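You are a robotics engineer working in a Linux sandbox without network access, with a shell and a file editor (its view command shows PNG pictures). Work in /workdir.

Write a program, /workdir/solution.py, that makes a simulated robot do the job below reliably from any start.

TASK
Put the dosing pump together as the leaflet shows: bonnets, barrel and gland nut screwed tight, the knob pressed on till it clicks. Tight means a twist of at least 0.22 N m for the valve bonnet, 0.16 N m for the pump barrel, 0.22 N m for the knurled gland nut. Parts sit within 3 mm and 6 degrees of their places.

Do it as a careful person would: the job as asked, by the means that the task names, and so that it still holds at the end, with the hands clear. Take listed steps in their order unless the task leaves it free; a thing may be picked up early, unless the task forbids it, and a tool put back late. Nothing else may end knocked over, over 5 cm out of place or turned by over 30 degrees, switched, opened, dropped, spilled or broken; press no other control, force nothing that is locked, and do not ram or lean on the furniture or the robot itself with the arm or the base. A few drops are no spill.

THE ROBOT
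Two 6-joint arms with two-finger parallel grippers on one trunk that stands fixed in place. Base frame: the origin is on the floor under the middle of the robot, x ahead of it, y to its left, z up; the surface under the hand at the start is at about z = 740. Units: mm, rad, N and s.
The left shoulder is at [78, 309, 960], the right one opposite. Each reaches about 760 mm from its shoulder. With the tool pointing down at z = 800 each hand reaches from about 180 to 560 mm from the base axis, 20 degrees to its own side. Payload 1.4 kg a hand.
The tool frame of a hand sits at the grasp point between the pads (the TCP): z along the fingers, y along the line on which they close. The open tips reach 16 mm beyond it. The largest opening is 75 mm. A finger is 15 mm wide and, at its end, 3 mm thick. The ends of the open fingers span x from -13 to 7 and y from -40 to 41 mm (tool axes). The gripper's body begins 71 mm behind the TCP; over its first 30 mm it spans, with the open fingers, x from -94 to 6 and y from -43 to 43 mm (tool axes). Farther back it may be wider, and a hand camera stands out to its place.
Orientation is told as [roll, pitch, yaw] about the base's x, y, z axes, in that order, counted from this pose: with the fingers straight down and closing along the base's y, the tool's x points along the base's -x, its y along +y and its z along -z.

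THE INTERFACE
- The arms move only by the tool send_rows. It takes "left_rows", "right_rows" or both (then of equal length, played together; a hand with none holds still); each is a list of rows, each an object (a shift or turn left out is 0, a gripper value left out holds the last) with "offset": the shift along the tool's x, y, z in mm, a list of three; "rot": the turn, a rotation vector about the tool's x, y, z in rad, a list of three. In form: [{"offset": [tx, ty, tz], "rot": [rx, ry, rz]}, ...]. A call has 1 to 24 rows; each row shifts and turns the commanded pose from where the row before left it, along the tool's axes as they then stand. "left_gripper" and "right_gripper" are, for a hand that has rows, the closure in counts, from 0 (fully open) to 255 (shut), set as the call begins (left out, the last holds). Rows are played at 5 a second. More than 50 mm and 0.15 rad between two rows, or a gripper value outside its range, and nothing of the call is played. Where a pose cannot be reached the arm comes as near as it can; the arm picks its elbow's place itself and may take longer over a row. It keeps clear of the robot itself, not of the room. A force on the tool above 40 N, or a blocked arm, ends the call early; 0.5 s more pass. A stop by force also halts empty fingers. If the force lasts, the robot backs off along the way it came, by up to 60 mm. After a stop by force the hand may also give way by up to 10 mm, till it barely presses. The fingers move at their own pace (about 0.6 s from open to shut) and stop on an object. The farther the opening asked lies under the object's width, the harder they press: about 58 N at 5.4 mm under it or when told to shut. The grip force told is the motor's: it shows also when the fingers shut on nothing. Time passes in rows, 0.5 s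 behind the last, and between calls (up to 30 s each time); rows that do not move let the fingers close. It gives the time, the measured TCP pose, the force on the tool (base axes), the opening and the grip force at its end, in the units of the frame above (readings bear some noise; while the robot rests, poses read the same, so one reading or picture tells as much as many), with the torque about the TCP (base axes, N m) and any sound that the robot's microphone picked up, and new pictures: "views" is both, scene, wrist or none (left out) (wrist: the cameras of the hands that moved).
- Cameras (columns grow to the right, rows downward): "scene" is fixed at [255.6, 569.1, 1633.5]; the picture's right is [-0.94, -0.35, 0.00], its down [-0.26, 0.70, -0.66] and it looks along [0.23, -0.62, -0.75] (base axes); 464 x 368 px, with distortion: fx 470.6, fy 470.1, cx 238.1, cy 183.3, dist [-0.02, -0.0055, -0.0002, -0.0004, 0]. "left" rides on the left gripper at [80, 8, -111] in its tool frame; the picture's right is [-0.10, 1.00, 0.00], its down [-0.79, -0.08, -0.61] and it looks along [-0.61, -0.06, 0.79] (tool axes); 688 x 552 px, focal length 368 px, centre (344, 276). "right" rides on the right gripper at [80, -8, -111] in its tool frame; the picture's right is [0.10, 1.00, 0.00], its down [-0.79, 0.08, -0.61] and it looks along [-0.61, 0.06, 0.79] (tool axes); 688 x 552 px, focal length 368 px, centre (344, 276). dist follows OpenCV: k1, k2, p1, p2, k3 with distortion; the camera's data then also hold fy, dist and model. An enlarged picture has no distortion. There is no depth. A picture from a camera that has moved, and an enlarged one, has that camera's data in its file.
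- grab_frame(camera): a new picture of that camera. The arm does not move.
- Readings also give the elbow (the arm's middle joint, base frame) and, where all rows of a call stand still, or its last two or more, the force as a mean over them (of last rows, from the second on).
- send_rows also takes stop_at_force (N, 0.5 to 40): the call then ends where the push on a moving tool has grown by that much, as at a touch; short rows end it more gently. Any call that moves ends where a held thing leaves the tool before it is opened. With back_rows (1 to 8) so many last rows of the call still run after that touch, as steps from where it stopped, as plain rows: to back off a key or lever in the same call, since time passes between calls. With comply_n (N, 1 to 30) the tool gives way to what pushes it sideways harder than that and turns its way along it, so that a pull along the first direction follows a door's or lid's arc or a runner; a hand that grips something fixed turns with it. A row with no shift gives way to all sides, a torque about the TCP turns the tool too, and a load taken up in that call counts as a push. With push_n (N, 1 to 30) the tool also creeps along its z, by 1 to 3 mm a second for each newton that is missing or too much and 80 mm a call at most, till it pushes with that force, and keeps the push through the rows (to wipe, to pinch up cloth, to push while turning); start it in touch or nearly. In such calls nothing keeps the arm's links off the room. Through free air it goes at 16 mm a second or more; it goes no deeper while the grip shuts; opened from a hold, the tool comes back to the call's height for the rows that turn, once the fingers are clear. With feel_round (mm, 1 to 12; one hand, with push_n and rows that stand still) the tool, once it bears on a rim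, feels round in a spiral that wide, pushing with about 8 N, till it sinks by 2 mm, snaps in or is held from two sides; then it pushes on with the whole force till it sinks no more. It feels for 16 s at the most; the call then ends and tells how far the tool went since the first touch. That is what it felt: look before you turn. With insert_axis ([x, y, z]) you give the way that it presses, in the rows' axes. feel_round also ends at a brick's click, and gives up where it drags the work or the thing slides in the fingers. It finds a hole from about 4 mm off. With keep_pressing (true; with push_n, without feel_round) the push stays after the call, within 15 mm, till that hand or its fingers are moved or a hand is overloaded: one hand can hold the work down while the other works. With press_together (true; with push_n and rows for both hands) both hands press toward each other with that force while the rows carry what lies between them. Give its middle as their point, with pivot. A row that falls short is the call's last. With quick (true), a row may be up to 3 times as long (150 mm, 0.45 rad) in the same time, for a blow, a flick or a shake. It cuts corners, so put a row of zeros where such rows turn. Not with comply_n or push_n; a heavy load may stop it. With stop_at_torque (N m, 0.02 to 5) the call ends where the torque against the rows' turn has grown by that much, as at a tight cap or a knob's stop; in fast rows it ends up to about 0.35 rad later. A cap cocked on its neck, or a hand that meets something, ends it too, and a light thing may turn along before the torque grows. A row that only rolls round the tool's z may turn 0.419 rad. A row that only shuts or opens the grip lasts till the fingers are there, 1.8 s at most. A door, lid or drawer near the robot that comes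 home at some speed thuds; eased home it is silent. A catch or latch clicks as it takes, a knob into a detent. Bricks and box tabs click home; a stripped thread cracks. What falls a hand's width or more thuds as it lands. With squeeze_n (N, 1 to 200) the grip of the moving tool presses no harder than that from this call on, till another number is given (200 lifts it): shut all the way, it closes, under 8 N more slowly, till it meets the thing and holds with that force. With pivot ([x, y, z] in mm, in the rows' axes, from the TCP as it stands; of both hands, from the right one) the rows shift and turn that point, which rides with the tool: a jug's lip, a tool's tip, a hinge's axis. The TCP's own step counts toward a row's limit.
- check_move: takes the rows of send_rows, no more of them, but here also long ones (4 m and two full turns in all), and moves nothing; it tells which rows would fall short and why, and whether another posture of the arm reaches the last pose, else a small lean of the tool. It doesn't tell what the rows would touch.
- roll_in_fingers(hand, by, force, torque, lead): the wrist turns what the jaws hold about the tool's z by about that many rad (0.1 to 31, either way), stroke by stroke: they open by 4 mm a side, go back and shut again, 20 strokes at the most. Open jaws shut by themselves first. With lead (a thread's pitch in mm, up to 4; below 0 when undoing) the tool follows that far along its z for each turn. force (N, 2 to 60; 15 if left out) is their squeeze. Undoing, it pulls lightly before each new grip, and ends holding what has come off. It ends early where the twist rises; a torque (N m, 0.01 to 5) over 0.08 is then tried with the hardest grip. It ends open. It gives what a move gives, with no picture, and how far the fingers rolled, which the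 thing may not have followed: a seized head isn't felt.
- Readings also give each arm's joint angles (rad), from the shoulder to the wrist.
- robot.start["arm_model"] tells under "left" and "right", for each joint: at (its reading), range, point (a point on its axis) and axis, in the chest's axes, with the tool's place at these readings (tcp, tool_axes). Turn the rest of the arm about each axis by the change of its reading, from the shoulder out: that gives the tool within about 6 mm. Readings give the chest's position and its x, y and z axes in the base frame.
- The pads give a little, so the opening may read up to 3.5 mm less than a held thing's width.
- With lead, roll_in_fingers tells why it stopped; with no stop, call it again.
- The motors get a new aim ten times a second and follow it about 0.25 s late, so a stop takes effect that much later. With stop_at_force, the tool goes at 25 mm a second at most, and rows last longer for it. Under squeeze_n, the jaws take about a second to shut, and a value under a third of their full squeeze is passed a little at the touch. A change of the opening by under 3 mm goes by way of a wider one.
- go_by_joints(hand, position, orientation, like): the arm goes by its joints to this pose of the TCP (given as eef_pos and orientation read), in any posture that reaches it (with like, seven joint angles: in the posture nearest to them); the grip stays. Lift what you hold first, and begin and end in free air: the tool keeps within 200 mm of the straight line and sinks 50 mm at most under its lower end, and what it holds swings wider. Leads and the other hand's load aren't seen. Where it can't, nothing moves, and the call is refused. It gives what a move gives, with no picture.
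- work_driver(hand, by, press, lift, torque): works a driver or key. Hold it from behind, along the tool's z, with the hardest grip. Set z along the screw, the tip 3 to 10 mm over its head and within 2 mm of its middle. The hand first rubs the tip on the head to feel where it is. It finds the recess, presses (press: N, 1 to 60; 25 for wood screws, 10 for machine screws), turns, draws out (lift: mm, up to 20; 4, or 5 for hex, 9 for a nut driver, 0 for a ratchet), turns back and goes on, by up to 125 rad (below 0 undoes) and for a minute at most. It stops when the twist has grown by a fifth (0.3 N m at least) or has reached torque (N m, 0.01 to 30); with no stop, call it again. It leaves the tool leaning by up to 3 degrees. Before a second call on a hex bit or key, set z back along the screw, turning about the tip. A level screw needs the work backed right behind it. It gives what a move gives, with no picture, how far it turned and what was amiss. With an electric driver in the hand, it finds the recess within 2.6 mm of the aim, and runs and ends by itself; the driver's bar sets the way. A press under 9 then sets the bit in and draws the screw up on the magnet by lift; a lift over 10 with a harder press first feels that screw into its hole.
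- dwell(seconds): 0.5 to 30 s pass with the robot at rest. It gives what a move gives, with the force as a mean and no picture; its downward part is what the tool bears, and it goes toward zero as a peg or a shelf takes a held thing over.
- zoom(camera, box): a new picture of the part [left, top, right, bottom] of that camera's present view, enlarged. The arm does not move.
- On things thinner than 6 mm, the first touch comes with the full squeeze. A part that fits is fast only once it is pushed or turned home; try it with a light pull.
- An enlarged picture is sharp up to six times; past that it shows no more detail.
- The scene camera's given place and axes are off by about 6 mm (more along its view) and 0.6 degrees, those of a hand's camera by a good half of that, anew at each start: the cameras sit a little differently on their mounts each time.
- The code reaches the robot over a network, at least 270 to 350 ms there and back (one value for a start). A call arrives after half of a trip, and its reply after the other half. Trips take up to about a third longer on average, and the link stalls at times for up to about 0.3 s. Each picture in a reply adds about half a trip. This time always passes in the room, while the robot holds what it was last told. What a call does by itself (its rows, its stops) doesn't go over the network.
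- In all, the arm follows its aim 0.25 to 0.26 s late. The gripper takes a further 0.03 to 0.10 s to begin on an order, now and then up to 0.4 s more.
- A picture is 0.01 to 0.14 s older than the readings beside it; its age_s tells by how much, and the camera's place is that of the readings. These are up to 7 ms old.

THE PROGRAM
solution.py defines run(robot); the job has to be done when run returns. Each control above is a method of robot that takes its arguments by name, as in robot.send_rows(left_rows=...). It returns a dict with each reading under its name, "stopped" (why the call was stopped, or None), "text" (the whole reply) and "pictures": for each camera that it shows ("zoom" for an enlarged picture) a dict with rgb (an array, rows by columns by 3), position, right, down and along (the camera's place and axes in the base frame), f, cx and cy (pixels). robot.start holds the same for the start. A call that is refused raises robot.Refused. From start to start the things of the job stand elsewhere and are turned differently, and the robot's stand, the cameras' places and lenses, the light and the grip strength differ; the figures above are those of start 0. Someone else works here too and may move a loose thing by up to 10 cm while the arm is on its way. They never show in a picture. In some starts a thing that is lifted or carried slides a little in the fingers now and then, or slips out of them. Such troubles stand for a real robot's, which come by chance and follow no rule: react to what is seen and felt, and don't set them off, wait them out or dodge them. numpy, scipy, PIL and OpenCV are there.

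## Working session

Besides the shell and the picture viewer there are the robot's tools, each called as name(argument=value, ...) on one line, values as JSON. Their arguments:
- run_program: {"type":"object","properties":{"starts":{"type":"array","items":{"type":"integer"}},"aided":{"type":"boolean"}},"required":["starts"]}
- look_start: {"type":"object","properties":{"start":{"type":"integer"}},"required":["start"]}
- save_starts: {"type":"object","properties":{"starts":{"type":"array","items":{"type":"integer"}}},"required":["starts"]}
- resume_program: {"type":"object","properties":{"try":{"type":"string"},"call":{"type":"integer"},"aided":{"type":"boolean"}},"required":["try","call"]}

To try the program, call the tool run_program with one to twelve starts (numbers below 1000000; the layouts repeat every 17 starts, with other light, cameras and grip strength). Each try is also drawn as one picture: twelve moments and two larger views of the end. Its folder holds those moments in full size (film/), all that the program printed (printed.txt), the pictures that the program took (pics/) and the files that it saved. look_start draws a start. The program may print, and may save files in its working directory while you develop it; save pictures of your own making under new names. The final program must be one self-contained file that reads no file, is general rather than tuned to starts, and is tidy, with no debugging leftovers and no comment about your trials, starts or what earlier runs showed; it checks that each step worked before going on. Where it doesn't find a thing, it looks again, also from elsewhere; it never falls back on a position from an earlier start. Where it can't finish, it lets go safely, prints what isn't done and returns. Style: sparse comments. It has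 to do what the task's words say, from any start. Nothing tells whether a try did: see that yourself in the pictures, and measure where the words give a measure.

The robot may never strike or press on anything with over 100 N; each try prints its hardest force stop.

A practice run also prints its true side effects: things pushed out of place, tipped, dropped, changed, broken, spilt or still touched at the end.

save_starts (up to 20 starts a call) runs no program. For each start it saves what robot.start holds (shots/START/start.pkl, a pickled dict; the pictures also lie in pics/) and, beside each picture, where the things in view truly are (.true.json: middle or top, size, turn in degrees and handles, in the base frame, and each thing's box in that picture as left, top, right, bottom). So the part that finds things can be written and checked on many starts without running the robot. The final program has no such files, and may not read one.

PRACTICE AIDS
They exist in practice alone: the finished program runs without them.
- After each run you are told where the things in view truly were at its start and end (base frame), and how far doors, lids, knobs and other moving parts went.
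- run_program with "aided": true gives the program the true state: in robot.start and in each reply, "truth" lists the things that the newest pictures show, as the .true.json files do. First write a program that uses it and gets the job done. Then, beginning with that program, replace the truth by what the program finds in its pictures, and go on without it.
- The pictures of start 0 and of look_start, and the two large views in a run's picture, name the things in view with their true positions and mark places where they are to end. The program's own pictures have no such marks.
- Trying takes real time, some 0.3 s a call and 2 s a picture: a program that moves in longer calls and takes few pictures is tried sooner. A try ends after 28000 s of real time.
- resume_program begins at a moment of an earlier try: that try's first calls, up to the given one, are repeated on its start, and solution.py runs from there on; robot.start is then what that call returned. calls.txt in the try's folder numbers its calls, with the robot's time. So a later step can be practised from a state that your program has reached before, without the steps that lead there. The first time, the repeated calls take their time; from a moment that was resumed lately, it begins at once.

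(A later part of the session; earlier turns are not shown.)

```bash
cd /workdir && ls && wc -l src/*.py && cat build.sh
```

```text
__pycache__
an1.py
an10.py
an11.py
an12.py
an2.py
an3.py
an4.py
an5.py
an6.py
an7.py
an8.py
an9.py
build.sh
bundle.py
data
dt.py
dt2.py
ed.py
ex1.py
ex10.py
ex11.py
ex12.py
ex2.py
ex3.py
ex4.py
ex5.py
ex6.py
ex7.py
ex8.py
ex9.py
fb.py
fit1.py
fit2.py
fit3.py
fitlib.py
jt.py
kp.py
lay.py
lg.sh
lib.py
mont.py
ov.py
pics
pv.py
rect.py
refit.py
runs
shapes0.py
shapes1.py
shots
solution.py
sp1.py
sp2.py
src
start0
sv.py
sv2.py
t10.py
t5.py
t6.py
t7.py
t8.py
t9.py
t_kin.py
t_reach.py
tr.py
v
z1.py
z2.py
z3.py
z4.py
z5.py
z6.py
z7.py
   182 src/arm.py
    59 src/coil.py
    85 src/dev.py
    41 src/ex0.py
   504 src/job.py
   127 src/kin.py
   151 src/plan.py
   317 src/scene.py
   113 src/shapes.py
   260 src/vision.py
   182 src/world.py
  2021 total
#!/bin/bash
cd /workdir; cat src/{kin,shapes,vision,coil,world,scene,arm,plan,job,dev}.py $1 > solution.py
if [ -n "$2" ]; then echo "STATE = base64.b64decode('$(base64 -w0 $2)')" >> solution.py; else echo "STATE = None" >> solution.py; fi
python -m py_compile solution.py
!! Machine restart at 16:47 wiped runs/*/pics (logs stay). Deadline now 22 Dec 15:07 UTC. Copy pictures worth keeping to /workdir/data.
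src/shapes.py (Shape/Coil/SHAPES), src/vision.py (View, candidates, fit_fingers, mask_fingers); lib.py = offline loader (exec's src modules). Finger tip x +-5.8, z 15, 2.9 thick; FINGER sections in vision.py.
Use q=ik(reading) (more precise than joint readings). Nominal mount [80.3,+-8,-111].
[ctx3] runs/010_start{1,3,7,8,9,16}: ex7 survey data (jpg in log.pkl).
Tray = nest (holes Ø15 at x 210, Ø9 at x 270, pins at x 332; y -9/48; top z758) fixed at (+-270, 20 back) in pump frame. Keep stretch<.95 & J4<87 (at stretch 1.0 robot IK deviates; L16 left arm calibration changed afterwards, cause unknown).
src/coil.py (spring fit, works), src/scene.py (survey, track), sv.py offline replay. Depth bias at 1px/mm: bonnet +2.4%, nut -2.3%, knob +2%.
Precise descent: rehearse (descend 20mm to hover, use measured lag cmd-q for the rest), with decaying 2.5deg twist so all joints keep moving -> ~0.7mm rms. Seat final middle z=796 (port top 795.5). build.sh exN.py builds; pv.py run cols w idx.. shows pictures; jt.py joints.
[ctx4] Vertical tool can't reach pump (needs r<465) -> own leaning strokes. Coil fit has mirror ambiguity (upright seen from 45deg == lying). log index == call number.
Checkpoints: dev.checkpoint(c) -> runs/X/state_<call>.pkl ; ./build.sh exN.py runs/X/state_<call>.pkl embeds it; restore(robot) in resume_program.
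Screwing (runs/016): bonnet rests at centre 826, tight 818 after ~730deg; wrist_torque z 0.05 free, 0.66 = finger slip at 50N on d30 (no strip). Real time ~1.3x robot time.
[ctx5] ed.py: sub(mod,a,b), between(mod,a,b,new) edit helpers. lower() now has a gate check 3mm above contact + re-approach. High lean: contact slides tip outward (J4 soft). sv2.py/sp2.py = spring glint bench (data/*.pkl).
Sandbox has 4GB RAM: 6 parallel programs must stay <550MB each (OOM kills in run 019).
```

```bash
cd /workdir && cat src/job.py
```

```text
# Survey poses: distance and bearing from the shoulder, height, lean, turn of the heading.
SURVEY = [(320, 45, 960, 0, -10), (455, 40, 1000, 24, 0), (455, 8, 1000, 24, 0), (455, -24, 1000, 24, 0),
          (320, -42, 960, 0, 10), (300, -5, 960, 0, 0)]
FLAT = np.array([[np.cos(a), np.sin(a), 0] for a in np.arange(12) * np.pi / 12])


class Cell:
    """Both arms over the table: moving about and looking."""

    def __init__(self, robot):
        self.scene = Scene()
        self.arms = [Arm(robot, self.scene, hand) for hand in ("right", "left")]
        self.parked, self.hold, self.failed = set(), None, []

    def solids(self, *but):
        return [solid for solid in self.scene.things + self.scene.boxes if solid not in but]

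    def go(self, arm, T, **options):
        for other in self.arms:
            if other is not arm:
                self.park(other)
        self.parked.discard(arm)
        arm.follow(route(arm, T, self.solids(), options.get("opening", round(arm.width))), **options)

    def park(self, arm):
        if arm not in self.parked:
            arm.follow(route(arm, pose(attitude(arm.side * 1.1, .1), [200, 570 * arm.side, 990]), self.solids(), 40))
            self.parked.add(arm)

    def survey_poses(self):
        for arm in self.arms:
            for distance, angle, height, lean, turn in SURVEY:
                a = rad(angle) * arm.side
                place = np.r_[arm.chain.base + distance * np.array([np.cos(a), np.sin(a)]), height]
                yield arm, pose(attitude(a + rad(turn) * arm.side, rad(lean)), place)

    def look_from(self, arm, T):
        self.go(arm, T, still=4, opening=75, views="wrist")
        picture = arm.reply["pictures"][arm.hand]
        if arm.rig.finger_mount is arm.rig.told_mount:
            arm.find_fingers()
        return arm.develop(picture)

    def survey(self):
        looks = [self.look_from(arm, T) for arm, T in self.survey_poses()]
        self.scene.make_sense(looks)
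        for place in self.scene.glints(looks):
            if len(self.scene.of("spring")) < 2:
                self.seek_spring(place)

    def viewpoint(self, place, pitch, turn=0):
        """An arm and its pose for a look at a place from about that far off the vertical."""
        best = np.inf, None, None
        for arm in self.arms:
            heading = bearing(place[:2] - arm.chain.base) + turn
            for more, distance in [(more, distance) for more in rad([0, 10, 20, 30, 40]) for distance in (270, 330)]:
                R = attitude(heading, pitch + more - rad(16))
                T = pose(R, place - distance * attitude(heading, pitch + more)[:, 2] - R @ arm.rig.mount[:3, 3])
                cost = strain(arm, T)[1] + 3 * crowding(T, hand_points(75), self.solids()) + 3 * more
                cost += distance / 300 + .5 * (arm in self.parked)
                if cost < best[0]:
                    best = cost, arm, T
        return best[1:]

    def coil_at(self, place, axes, turn):
        arm, T = self.viewpoint(place, rad(12), turn)
        if arm is None:
            return None, None
        self.observe(arm, self.look_from(arm, T))
        look = arm.close_up(place[None], 30)
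        C, hint = look.camera, self.scene.thing(SHAPES["spring"], place)
        middle, clear = apply(inv(C), place), self.scene.unhidden(look, hint, -8)
        sight = fit_coil(look.view, middle, axes @ C[:3, :3], 14, lambda P: clear(P - middle))
        sight = fit_coil(look.view, sight.middle, sight.axis, 2, lambda P: clear(P - middle))
        log("spring?", place, sight.score, apply(C, sight.middle), C[:3, :3] @ sight.axis)
        new = all(norm(apply(C, sight.middle) - thing.middle) > 10 for thing in self.scene.things)
        return self.scene.settle(look, sight) if sight.score > LEAST["spring"] and new else None, C

    def seek_spring(self, place, turn=0):
        """A coil looks the same when mirrored along the line of sight: one that seems to lie gets a second look."""
        if any(norm(level(spring.middle - place)) < 12 for spring in self.scene.of("spring")):
            return None
        spring, C = self.coil_at(place, np.vstack([UP, FLAT]), turn)
        if spring is not None and spring.axis is not UP:
            ray = unit(spring.middle - C[:3, 3])
            self.scene.forget(spring)
            second = self.coil_at(spring.middle.copy(), np.array([spring.axis, spring.axis - 2 * ray * (ray @ spring.axis)]),
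                                  turn + np.copysign(1, spring.middle[1]))[0]
            if second is not None:
                return second
            self.scene.things.append(spring)
        return spring

    def search(self, kind, near):
        """Look for a loose part, first round a place and then all over the table."""
        log("SEARCH", kind, near)
        for k, (arm, T) in enumerate([(None, None)] * 3 * (near is not None) + list(self.survey_poses())):
            if arm is None:
                arm, T = self.viewpoint(near, rad(10), (0, .8, -.8)[k])
            if arm is None:
                continue
            look = self.look_from(arm, T)
            self.observe(arm, look)
            if kind != "spring":
                if self.scene.spot(look, kind):
                    return
            elif any(self.seek_spring(place, .4 * (k % 3 - 1)) for place in self.scene.glints([look])[:3]):
                return
        raise Trouble(f"a {kind} can't be found")

    def observe(self, arm, look, strained=False):
        """Update the scene and the pose of the load from a picture; gives the things seen."""
        if strained:
            look.spread = Rig.STRAINED
        look.shows_load = arm.load is not None and self.check_load(arm, look)
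        seen = self.scene.track(look)
        if not strained:
            self.scene.notice_moves(look, seen)
        return seen

    def check_load(self, arm, look):
        """Correct the load's pose in the fingers, also when it has slid; tells whether it is seen."""
        shape, middle, axis = arm.load
        M, view = arm.rig.mount, look.view

        def fit(middle, axis, slack):
            middle, axis = apply(inv(M), middle), axis @ M[:3, :3]
            if shape.kind == "spring":
                return fit_coil(view, middle, axis, 1.5 * slack)
            sight = view.reduced(140, 2).refine(shape, middle, axis, slack, depth=.02)
            return view.reduced(140, 5).refine(shape, sight.middle, sight.axis, .4, depth=.02)

        sight, least = fit(middle, axis, 2.5), LEAST.get(shape.kind, .5)
        if sight.score < least + .1 and shape.kind != "spring":
            slides = np.stack(np.meshgrid(np.arange(-8, 8.1), 0, np.arange(-6, 12.1)), -1).reshape(-1, 3)
            guesses = []
            for R in rot(np.multiply.outer(rad(np.arange(-20, 21, 5)), [0, 1, 0])):
                places = PINCH + R @ (middle - PINCH) + slides
                values = merit(shape, view.reduced(140, 1.3).scores(shape, apply(inv(M), places), R @ axis @ M[:3, :3], 120))
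                guesses.append((-values.max(), places[values.argmax()], R @ axis))
            slid = fit(*cheapest(guesses)[1:], 1.5)
            sight = slid if slid.score > max(sight.score, least) + .05 else sight
        R = block_diag(M[:3, :3], M[:3, :3])
        miss, doubt = np.r_[apply(M, sight.middle) - middle, M[:3, :3] @ sight.axis - axis], R @ sight.covariance @ R.T
        log("   load", shape.kind, sight.score, miss[:3], np.degrees(miss[3:]))
        if sight.score > least:
            prior = np.diag(np.r_[.8, .3, .8, .03, .01, .03] ** 2)
            if miss @ np.linalg.solve(prior + doubt, miss) > 25:
                prior = np.diag(np.r_[4, .3, 4, .15, .01, .15] ** 2)
                log("   SLID")
            change = prior @ np.linalg.solve(prior + doubt, miss)
            arm.load = Load(shape, middle + change[:3], unit(axis + change[3:]))
        view.hide(shape, apply(inv(M), arm.load.middle), arm.load.axis @ M[:3, :3])
        return sight.score > least

    def inspect(self, arm, thing):
        """Look at a thing and at the load, enlarged if the last picture doesn't show them; gives the picture used."""
        look = arm.glance()
        self.observe(arm, look)
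        points = [part_points(thing.shape, thing.middle, thing.axis)] if thing in self.scene.things and not look.shows(thing) else []
        if arm.load is not None and not look.shows_load:
            points.append(apply(arm.pose, part_points(*arm.load)))
        if points:
            look = arm.close_up(np.vstack(points), 12)
            self.observe(arm, look)
        return look

    def hover(self, arm, T, thing, **options):
        """Come slowly down to a pose over a thing and look; the way further down is then rehearsed."""
        arm.tilt = arm.lean_in(T)
        self.go(arm, arm.tipped(shifted(T, RUN_UP * UP), 2 * arm.tilt), still=0, **options)
        arm.follow(arm.line(arm.tipped(T, arm.tilt)), 2, 1, still=3, views="wrist")
        return self.inspect(arm, thing)


Hold = namedtuple("Hold", "cost arm load heading tilt")
SPOTS = np.array([[x, y, TABLE] for x in range(220, 460, 15) for y in range(-420, 421, 15)])


def headroom(shape, tilt=0):
    return (shape.height - GRIP[shape.kind][0] if abs(tilt) < .1 else shape.radius) + 22


def cheapest(options):
    return min(options, key=lambda option: option[0], default=(np.inf,))


class Handling(Cell):
    """Taking parts and setting them down."""

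    def holds(self, thing, solids):
        """All ways in which an arm can take a part."""
        shape, (tips, width) = thing.shape, GRIP[thing.kind]
        axes = [thing.axis] + [-thing.axis] * (thing.kind == "spring" and thing.axis is not UP)
        ways = [(bearing(axis * side), side * np.arccos(axis[2])) for axis in axes for side in (1, -1)]
        for arm in self.arms:
            outward = bearing(thing.middle[:2] - arm.chain.base)
            for heading, tilt in [(None, 0)] if thing.axis is UP else ways:
                turns = TURNS if heading is None else np.array([(heading - outward + np.pi) % (2 * np.pi) - np.pi])
                for lean in LEANS[LEANS > -.2] if heading is None else LEANS:
                    load = held(shape, lean + tilt, tips, np.sin(tilt) * max(0, 10.5 - shape.radius))
                    cost, best = best_heading(arm, load, thing.middle, headroom(shape, tilt), [width + 14], solids, tilt, turns)
                    if np.isfinite(cost):
                        cost += sum(arm is old.arm and load.axis @ old.load.axis > .99 for old in self.failed if old.load.shape is shape)
                        yield Hold(cost + .3 * (arm in self.parked) + .5 * abs(lean - rad(15)), arm, load, best, tilt)

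    def best_hold(self, holds, middle, rise, solids, care=1, tilt=0, turns=TURNS):
        """The hold that also suits setting the part down at a place, with the cost of both."""
        best = np.inf, None
        for hold in sorted(holds, key=lambda hold: hold.cost):
            cost = hold.cost + care * ramp(abs(np.arctan2(hold.load.axis[0], -hold.load.axis[2])), rad(30), rad(60)) ** 2
            if cost < best[0]:
                width = GRIP[hold.load.shape.kind][1] + 9
                best = cheapest([best, (cost + best_heading(hold.arm, hold.load, middle, rise, [width], solids, tilt, turns)[0], hold)])
        return best

    def free_spots(self, shape, solids):
        """Places on the table with room round them, those in front of the pump first."""
        room = np.min([solid.distance(SPOTS + 5 * UP) for solid in solids], 0) - shape.radius
        value = np.minimum(room, 55) - .1 * norm(SPOTS - [310, self.scene.pump[1, 3] / 2, TABLE], axis=1)
        return SPOTS[peaks(SPOTS, np.where(room > 22, value, -np.inf), 70, 6, -np.inf)]

    def take(self, thing, hold):
        _, arm, load, heading, tilt = hold
        width = GRIP[thing.kind][1]
        self.hold = hold
        log("take", thing.kind, thing.middle, hold.cost, arm.hand, np.degrees([np.arccos(-load.axis[2]), heading, tilt]))
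        above = shifted(carrying(load, thing.middle, heading, tilt), headroom(thing.shape, tilt) * UP)
        look = self.hover(arm, above, thing, opening=width + 14, squeeze_n=200)
        if thing not in self.scene.things or not look.shows(thing) and self.scene.in_plain_view(look, thing):
            if thing in self.scene.things:
                self.scene.forget(thing)
            raise Lost(thing.kind, thing.middle, "isn't where it was")
        if tilt:
            heading = bearing(thing.axis * np.sign(thing.axis[:2] @ [np.cos(heading), np.sin(heading)]))
        T = carrying(load, thing.middle, heading, tilt)
        arm.carry_on([T], 3, still=3)
        log("  down", arm.pose[:3, 3] - T[:3, 3])
        if norm(arm.pose[:3, 3] - T[:3, 3]) > 4.5:
            raise Trouble(f"the fingers don't get round the {thing.kind}")
        arm.send(still=5, opening=0)
        T = arm.pose
        log("  shut", arm.width, arm.reply[arm.hand + "_finger_force"])
        self.scene.forget(thing)
        if abs(arm.width - width + 1) > 4:
            arm.send(still=4, opening=width + 14)
            raise Lost(thing.kind, thing.middle, "didn't come between the fingers")
        axis = thing.axis @ T[:3, :3]
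        arm.load = Load(thing.shape, apply(inv(T), thing.middle) * [1, 0, 1], unit(axis * [1, 0, 1]) * np.sign(axis @ load.axis))
        arm.follow(arm.line(shifted(T, 25 * UP)), 8, 4)

    def lower(self, arm, goal, rise, solids, within, tilt=0, turns=TURNS):
        """Bring the load's middle down to the place that `goal` gives; returns by how much it is off."""
        cost, heading = best_heading(arm, arm.load, goal(), rise, [round(arm.width) + 9], solids, tilt, turns)
        if np.isinf(cost):
            raise Trouble(f"the {arm.load.shape.kind}'s place can't be reached")

        def at(height):
            T = carrying(arm.load, goal() + height * UP, heading, tilt)
            return arm.tipped(T, arm.tilt * max(0, 1 + (height - rise) / min(rise, RUN_UP)))

        def aside():
            return norm(level(apply(arm.pose, arm.foot) - apply(at(0), arm.foot)))

        self.hover(arm, carrying(arm.load, goal() + rise * UP, heading, tilt), None)
        log("  hover", apply(arm.pose, arm.foot) - apply(at(rise), arm.foot), np.degrees([heading, np.arccos(-arm.load.axis[2])]))
        trims = []
        for attempt in range(4):
            trims.append(arm.trim)
            if attempt or aside() > 2.5 * within:
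                sense = arm.sense
                arm.follow(arm.line(at(rise + 12)), 8, 4, still=0)
                arm.sense = sense
            arm.carry_on([at(rise - 4), at(rise - 9)], 1.7, np.mean(trims, 0), still=3)
            log("  gate", apply(arm.pose, arm.foot) - apply(at(rise - 9), arm.foot), np.degrees(arm.trim - np.mean(trims, 0)))
            if aside() < within * (1 + attempt / 5):
                break
        arm.carry_on([at(max(rise - RUN_UP, 0)), at(-1.5)], 1.7 + rise / 60, still=3)
        left = apply(arm.pose, arm.load.middle) - goal()
        log("  reading", left)
        return self.load_place(arm) - goal() if 1.5 < left[2] < 5 else left

    def load_place(self, arm):
        look = arm.look()
        self.observe(arm, look, True)
        return apply(look.camera @ inv(arm.rig.mount), arm.load.middle)

    def let_go(self, arm, middle, tilt=0, floor=None):
        """Open the fingers, rise and look at the part."""
        shape, axis = arm.load.shape, arm.pose[:3, :3] @ arm.load.axis if tilt else UP
        thing = self.scene.thing(shape, middle, axis, floor, 1.5)
        self.scene.things.append(thing)
        arm.load = None
        arm.send(still=3, opening=GRIP[shape.kind][1] + 9)
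        arm.follow(arm.line(shifted(arm.pose, headroom(shape, tilt) * UP)), 8, 4, still=4, views="wrist")
        seen = self.inspect(arm, thing).shows(thing)
        log("  left", shape.kind, seen, thing.middle - middle, thing.bottom, truth(arm, shape.kind, middle))
        return thing, seen

    def set_down(self, arm, spot, tilt=0, turns=TURNS):
        shape = arm.load.shape
        middle = spot + UP * (shape.radius if tilt else shape.height / 2)
        left = self.lower(arm, lambda: middle, 14, self.solids(), 4, tilt, turns)
        return self.let_go(arm, middle + level(left), tilt, None if tilt else TABLE)[0]


# Height of each part's bottom in the finished pump, and the part whose axis it is centred on.
PLACES = {"seat": (787.5, "port"), "poppet": (791, "seat"), "spring": (814, "poppet"), "bonnet": (783.3, "seat"),
          "ring": (794, "boss"), "barrel": (783.3, "ring"), "piston": (800, "barrel"), "bush": (856.3, "piston"),
          "nut": (849.3, "bush"), "knob": (901, "piston")}
# Screwed parts: where the fingertips end, the width there, the twist asked for.
THREADS = {"bonnet": (7, 42, .22), "barrel": (42, 40, .16), "nut": (6, 50, .22)}
TRAVEL, PITCH = 8, 4


class Assembly(Handling):
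    def __init__(self, robot):
        super().__init__(robot)
        self.reachable = []

    def sites(self, kind):
        return self.scene.of("port" if COUNT[kind] == 2 else "boss")

    def stack(self, site):
        return [thing for thing in self.scene.things if not thing.loose and norm(level(thing.middle - site.middle)) < 8]

    def goal(self, kind, site):
        """Where a part's middle comes to rest before it is screwed or pressed."""
        height, under = PLACES[kind]
        base = ([thing for thing in self.stack(site) if thing.kind == under] or [site])[0]
        return np.r_[base.middle[:2], height + TRAVEL * (kind in THREADS) + SHAPES[kind].height / 2]

    def rise(self, kind, site):
        top = max(thing.middle[2] + thing.shape.height / 2 for thing in self.stack(site))
        return top + 12 + SHAPES[kind].height / 2 - self.goal(kind, site)[2]

    def direct(self, holds, kind, site, *but):
        return self.best_hold(holds, self.goal(kind, site), self.rise(kind, site), self.solids(*but, *self.stack(site)), 8)

    def relay(self, thing, holds, site):
        """The cheapest way by a free spot on the table: its cost, the first hold and how the part is set down."""
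        shape, solids, options = thing.shape, self.solids(thing), []
        for spot in self.free_spots(shape, solids):
            cost, hold = self.best_hold(holds, spot + shape.height / 2 * UP, 14, solids)
            if cost < cheapest(options)[0]:
                there = Thing(World(), shape, spot + shape.height / 2 * UP, UP, TABLE, 1)
                options.append((cost + self.direct(self.holds(there, solids), thing.kind, site, thing)[0], hold, spot))
                if options[-1][0] < cheapest(holds).cost + 1.5:
                    break
        return cheapest(options)

    def shift(self, thing, way):
        _, hold, *setting = way
        self.take(thing, hold)
        return self.set_down(hold.arm, *setting)

    def fetch(self, kind, site):
        """Take a part in a way that suits its place, moving it to a better spot first if need be."""
        for _ in range(4):
            if not self.scene.loose(kind):
                self.search(kind, None)
            others = [port for port in self.sites(kind) if port is not site and all(t.kind != kind for t in self.stack(port))]
            thing = min(self.scene.loose(kind), key=lambda t: norm(t.middle - site.middle) - sum(norm(t.middle - p.middle) for p in others))
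            holds = list(self.holds(thing, self.solids(thing)))
            cost, hold = self.direct(holds, kind, site, thing)
            way = self.relay(thing, holds, site) if cost > 3 else (np.inf,)
            log("fetch", kind, cost, way[0], len(holds))
            if np.isfinite(cost) and cost < way[0] + 2:
                self.take(thing, hold)
                return hold.arm
            if np.isinf(way[0]):
                break
            self.shift(thing, way)
        raise Trouble(f"the {kind} can't be reached")

    def clear_the_way(self):
        """Move the parts that the growing pump would shield while they can still be reached."""
        coming, gone = [], []
        for kind in PLACES:
            for thing in self.scene.loose(kind):
                if thing not in self.reachable:
                    later = self.solids(thing, *gone) + coming
                    if any(hold.cost < 4 for hold in self.holds(thing, later)):
                        self.reachable.append(thing)
                        continue
                    holds = list(self.holds(thing, self.solids(thing)))
                    log("shielded", kind, cheapest(holds)[0], cheapest(self.holds(thing, later))[0])
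                    if cheapest(holds)[0] < cheapest(self.holds(thing, later))[0] - 2:
                        way = self.relay(thing, holds, self.sites(kind)[0])
                        if np.isfinite(way[0]):
                            self.shift(thing, way)
            gone += self.scene.loose(kind)
            coming += [Thing(World(), SHAPES[kind], self.goal(kind, site), UP, None, 1) for site in self.sites(kind)]

    def insert(self, arm, site):
        kind = arm.load.shape.kind
        for _ in range(3):
            left = self.lower(arm, lambda: self.goal(kind, site), self.rise(kind, site), self.solids(*self.stack(site)), 1.4)
            log("  seen", left, arm.reply[arm.hand + "_ft_force"], truth(arm, kind, site.middle))
            if kind == "knob":
                checkpoint(self)
                self.press(arm)
            if left[2] < 3.5 + .7 * (kind != "ring") or kind == "knob":
                thing, seen = self.let_go(arm, self.goal(kind, site))
                thing.loose = False
                return thing
            arm.follow(arm.line(shifted(arm.pose, (self.rise(kind, site) - left[2]) * UP)), 6, 4)
        raise Trouble(f"the {kind} doesn't go in")

    def press(self, arm):
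        for force in (6, 14, 22, 28):
            arm.send(still=12, push_n=force, insert_axis=(-arm.pose[2, :3]).tolist(), views="wrist")
            log("  press", force, arm.pose[:3, 3], arm.reply[arm.hand + "_ft_force"], truth(arm, "knob"), [l for l in arm.reply["text"].split("\n") if not l.startswith(("left", "right", "chest"))])
            if "click" in arm.reply["text"]:
                break
        arm.command = None

    def screw(self, thing, site):
        tips, width, twist = THREADS[thing.kind]
        shape, solids, options = thing.shape, self.solids(*self.stack(site)), []
        rise = self.rise(thing.kind, site) - tips + 10
        for arm in self.arms:
            for lean in LEANS[LEANS >= 0]:
                load = held(shape, lean, tips)
                first, last, entry = widest_stroke(arm, load, thing.middle - 4 * UP, rise, width + 12, solids)
                options.append((last - first + .5 * lean + .3 * (arm in self.parked), arm, load, first, last, entry))
        _, arm, load, first, last, entry = cheapest(options)
        log("screw", thing.kind, arm.hand, np.degrees([np.arccos(-load.axis[2]), first, last, entry]))
        if first - last < .3:
            raise Trouble(f"there is no room to turn the {thing.kind}")
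        self.hover(arm, carrying(load, thing.middle + rise * UP, entry), thing, opening=width + 12, squeeze_n=30)
        middle, heading, turned, tight = thing.middle.copy(), entry, 0, False
        log("  centre", middle - site.middle)
        arm.carry_on([carrying(load, middle, heading)], 4)
        self.scene.forget(thing)
        while not tight and turned < 4 * np.pi + 2.5:
            arm.follow(arm.rig.joints(carrying(load, middle, np.linspace(heading, first, 60)))[0], 35, 4, still=2)
            arm.send(still=6, opening=0)
            log("  shut", arm.width, arm.reply[arm.hand + "_finger_force"], apply(arm.pose, load.middle) - middle)
            angle, tight = self.stroke(arm, middle, first - last, twist)
            heading, turned, middle = first - angle, turned + angle, middle - angle * PITCH / 2 / np.pi * UP
            arm.send(still=3, opening=width + 12)
        thing = self.scene.thing(shape, np.r_[middle[:2], PLACES[thing.kind][0] + shape.height / 2], UP, None, 2)
        thing.loose = False
        self.scene.things.append(thing)
        arm.follow(arm.rig.joints(carrying(load, middle, np.linspace(heading, entry, 60)))[0], 35, 4, still=0)
        arm.follow(arm.line(carrying(load, middle + rise * UP, entry)), 8, 4, still=4, views="wrist")
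        arm.command = None
        seen = self.inspect(arm, thing).shows(thing)
        log("  screwed", np.degrees(turned), tight, seen, thing.bottom, truth(arm, thing.kind, middle))
        return thing

    def stroke(self, arm, middle, angle, twist):
        """Swing the shut hand clockwise round a part; gives how far it came and whether the part is tight."""
        start, aim = arm.pose, 0

        def swing(angles, **options):
            R = rot(np.multiply.outer(-angles, UP))
            T = pose(R @ start[:3, :3], middle + R @ (start[:3, 3] - middle) - np.multiply.outer(1.5 + angles * PITCH / 2 / np.pi, UP))
            with suppress(Stopped):
                arm.send(arm.lead(arm.rig.joints(T)[0]), **options)
            came = angles[-1] - rotvec(arm.pose[:3, :3] @ T[-1, :3, :3].T)[2]
            log("   turn", np.degrees([angles[-1], came]), arm.pose[:3, 3] - T[-1, :3, 3], arm.reply[arm.hand + "_ft_force"], arm.reply[arm.hand + "_wrist_torque"])
            return came, arm.reply[arm.hand + "_wrist_torque"][2]

        while aim < angle - .01:
            angles = np.minimum(aim + rad(4) * np.arange(1, 23), angle)
            came, torque = swing(np.unique(angles), still=0, stop_at_torque=twist + .08)
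            aim = angles[-1]
            if arm.reply["stopped"] or torque > twist:
                for aim in came + rad([1.5, 3, 4.5, 6]):
                    came, torque = swing(np.array([aim]), still=2)
                    if torque > twist + .13:
                        return came, True
        return came, False

    def back_off(self):
        """Rise from wherever a step went wrong."""
        for arm in self.arms:
            if arm not in self.parked:
                if arm.load is None:
                    arm.send(still=3, opening=min(75, round(arm.width) + 12))
                arm.follow([raised(arm, arm.q, arm.pose[2, 3] + 40, 0)], 10, 4)

    def fit(self, kind, site):
        self.hold, self.failed = None, []
        for _ in range(5):
            try:
                self.clear_the_way()
                arm = next((arm for arm in self.arms if arm.load is not None), None) or self.fetch(kind, site)
                return self.insert(arm, site)
            except Trouble as trouble:
                log("TROUBLE", trouble)
                checkpoint(self)
                last = trouble
                self.failed += [self.hold] * (self.hold is not None)
                if "can't be" in str(trouble):
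                    break
                self.back_off()
                if isinstance(trouble, Lost) and len(self.scene.of(trouble.kind)) < COUNT[trouble.kind]:
                    self.search(trouble.kind, np.r_[trouble.place[:2], TABLE + 10])
        raise last
```

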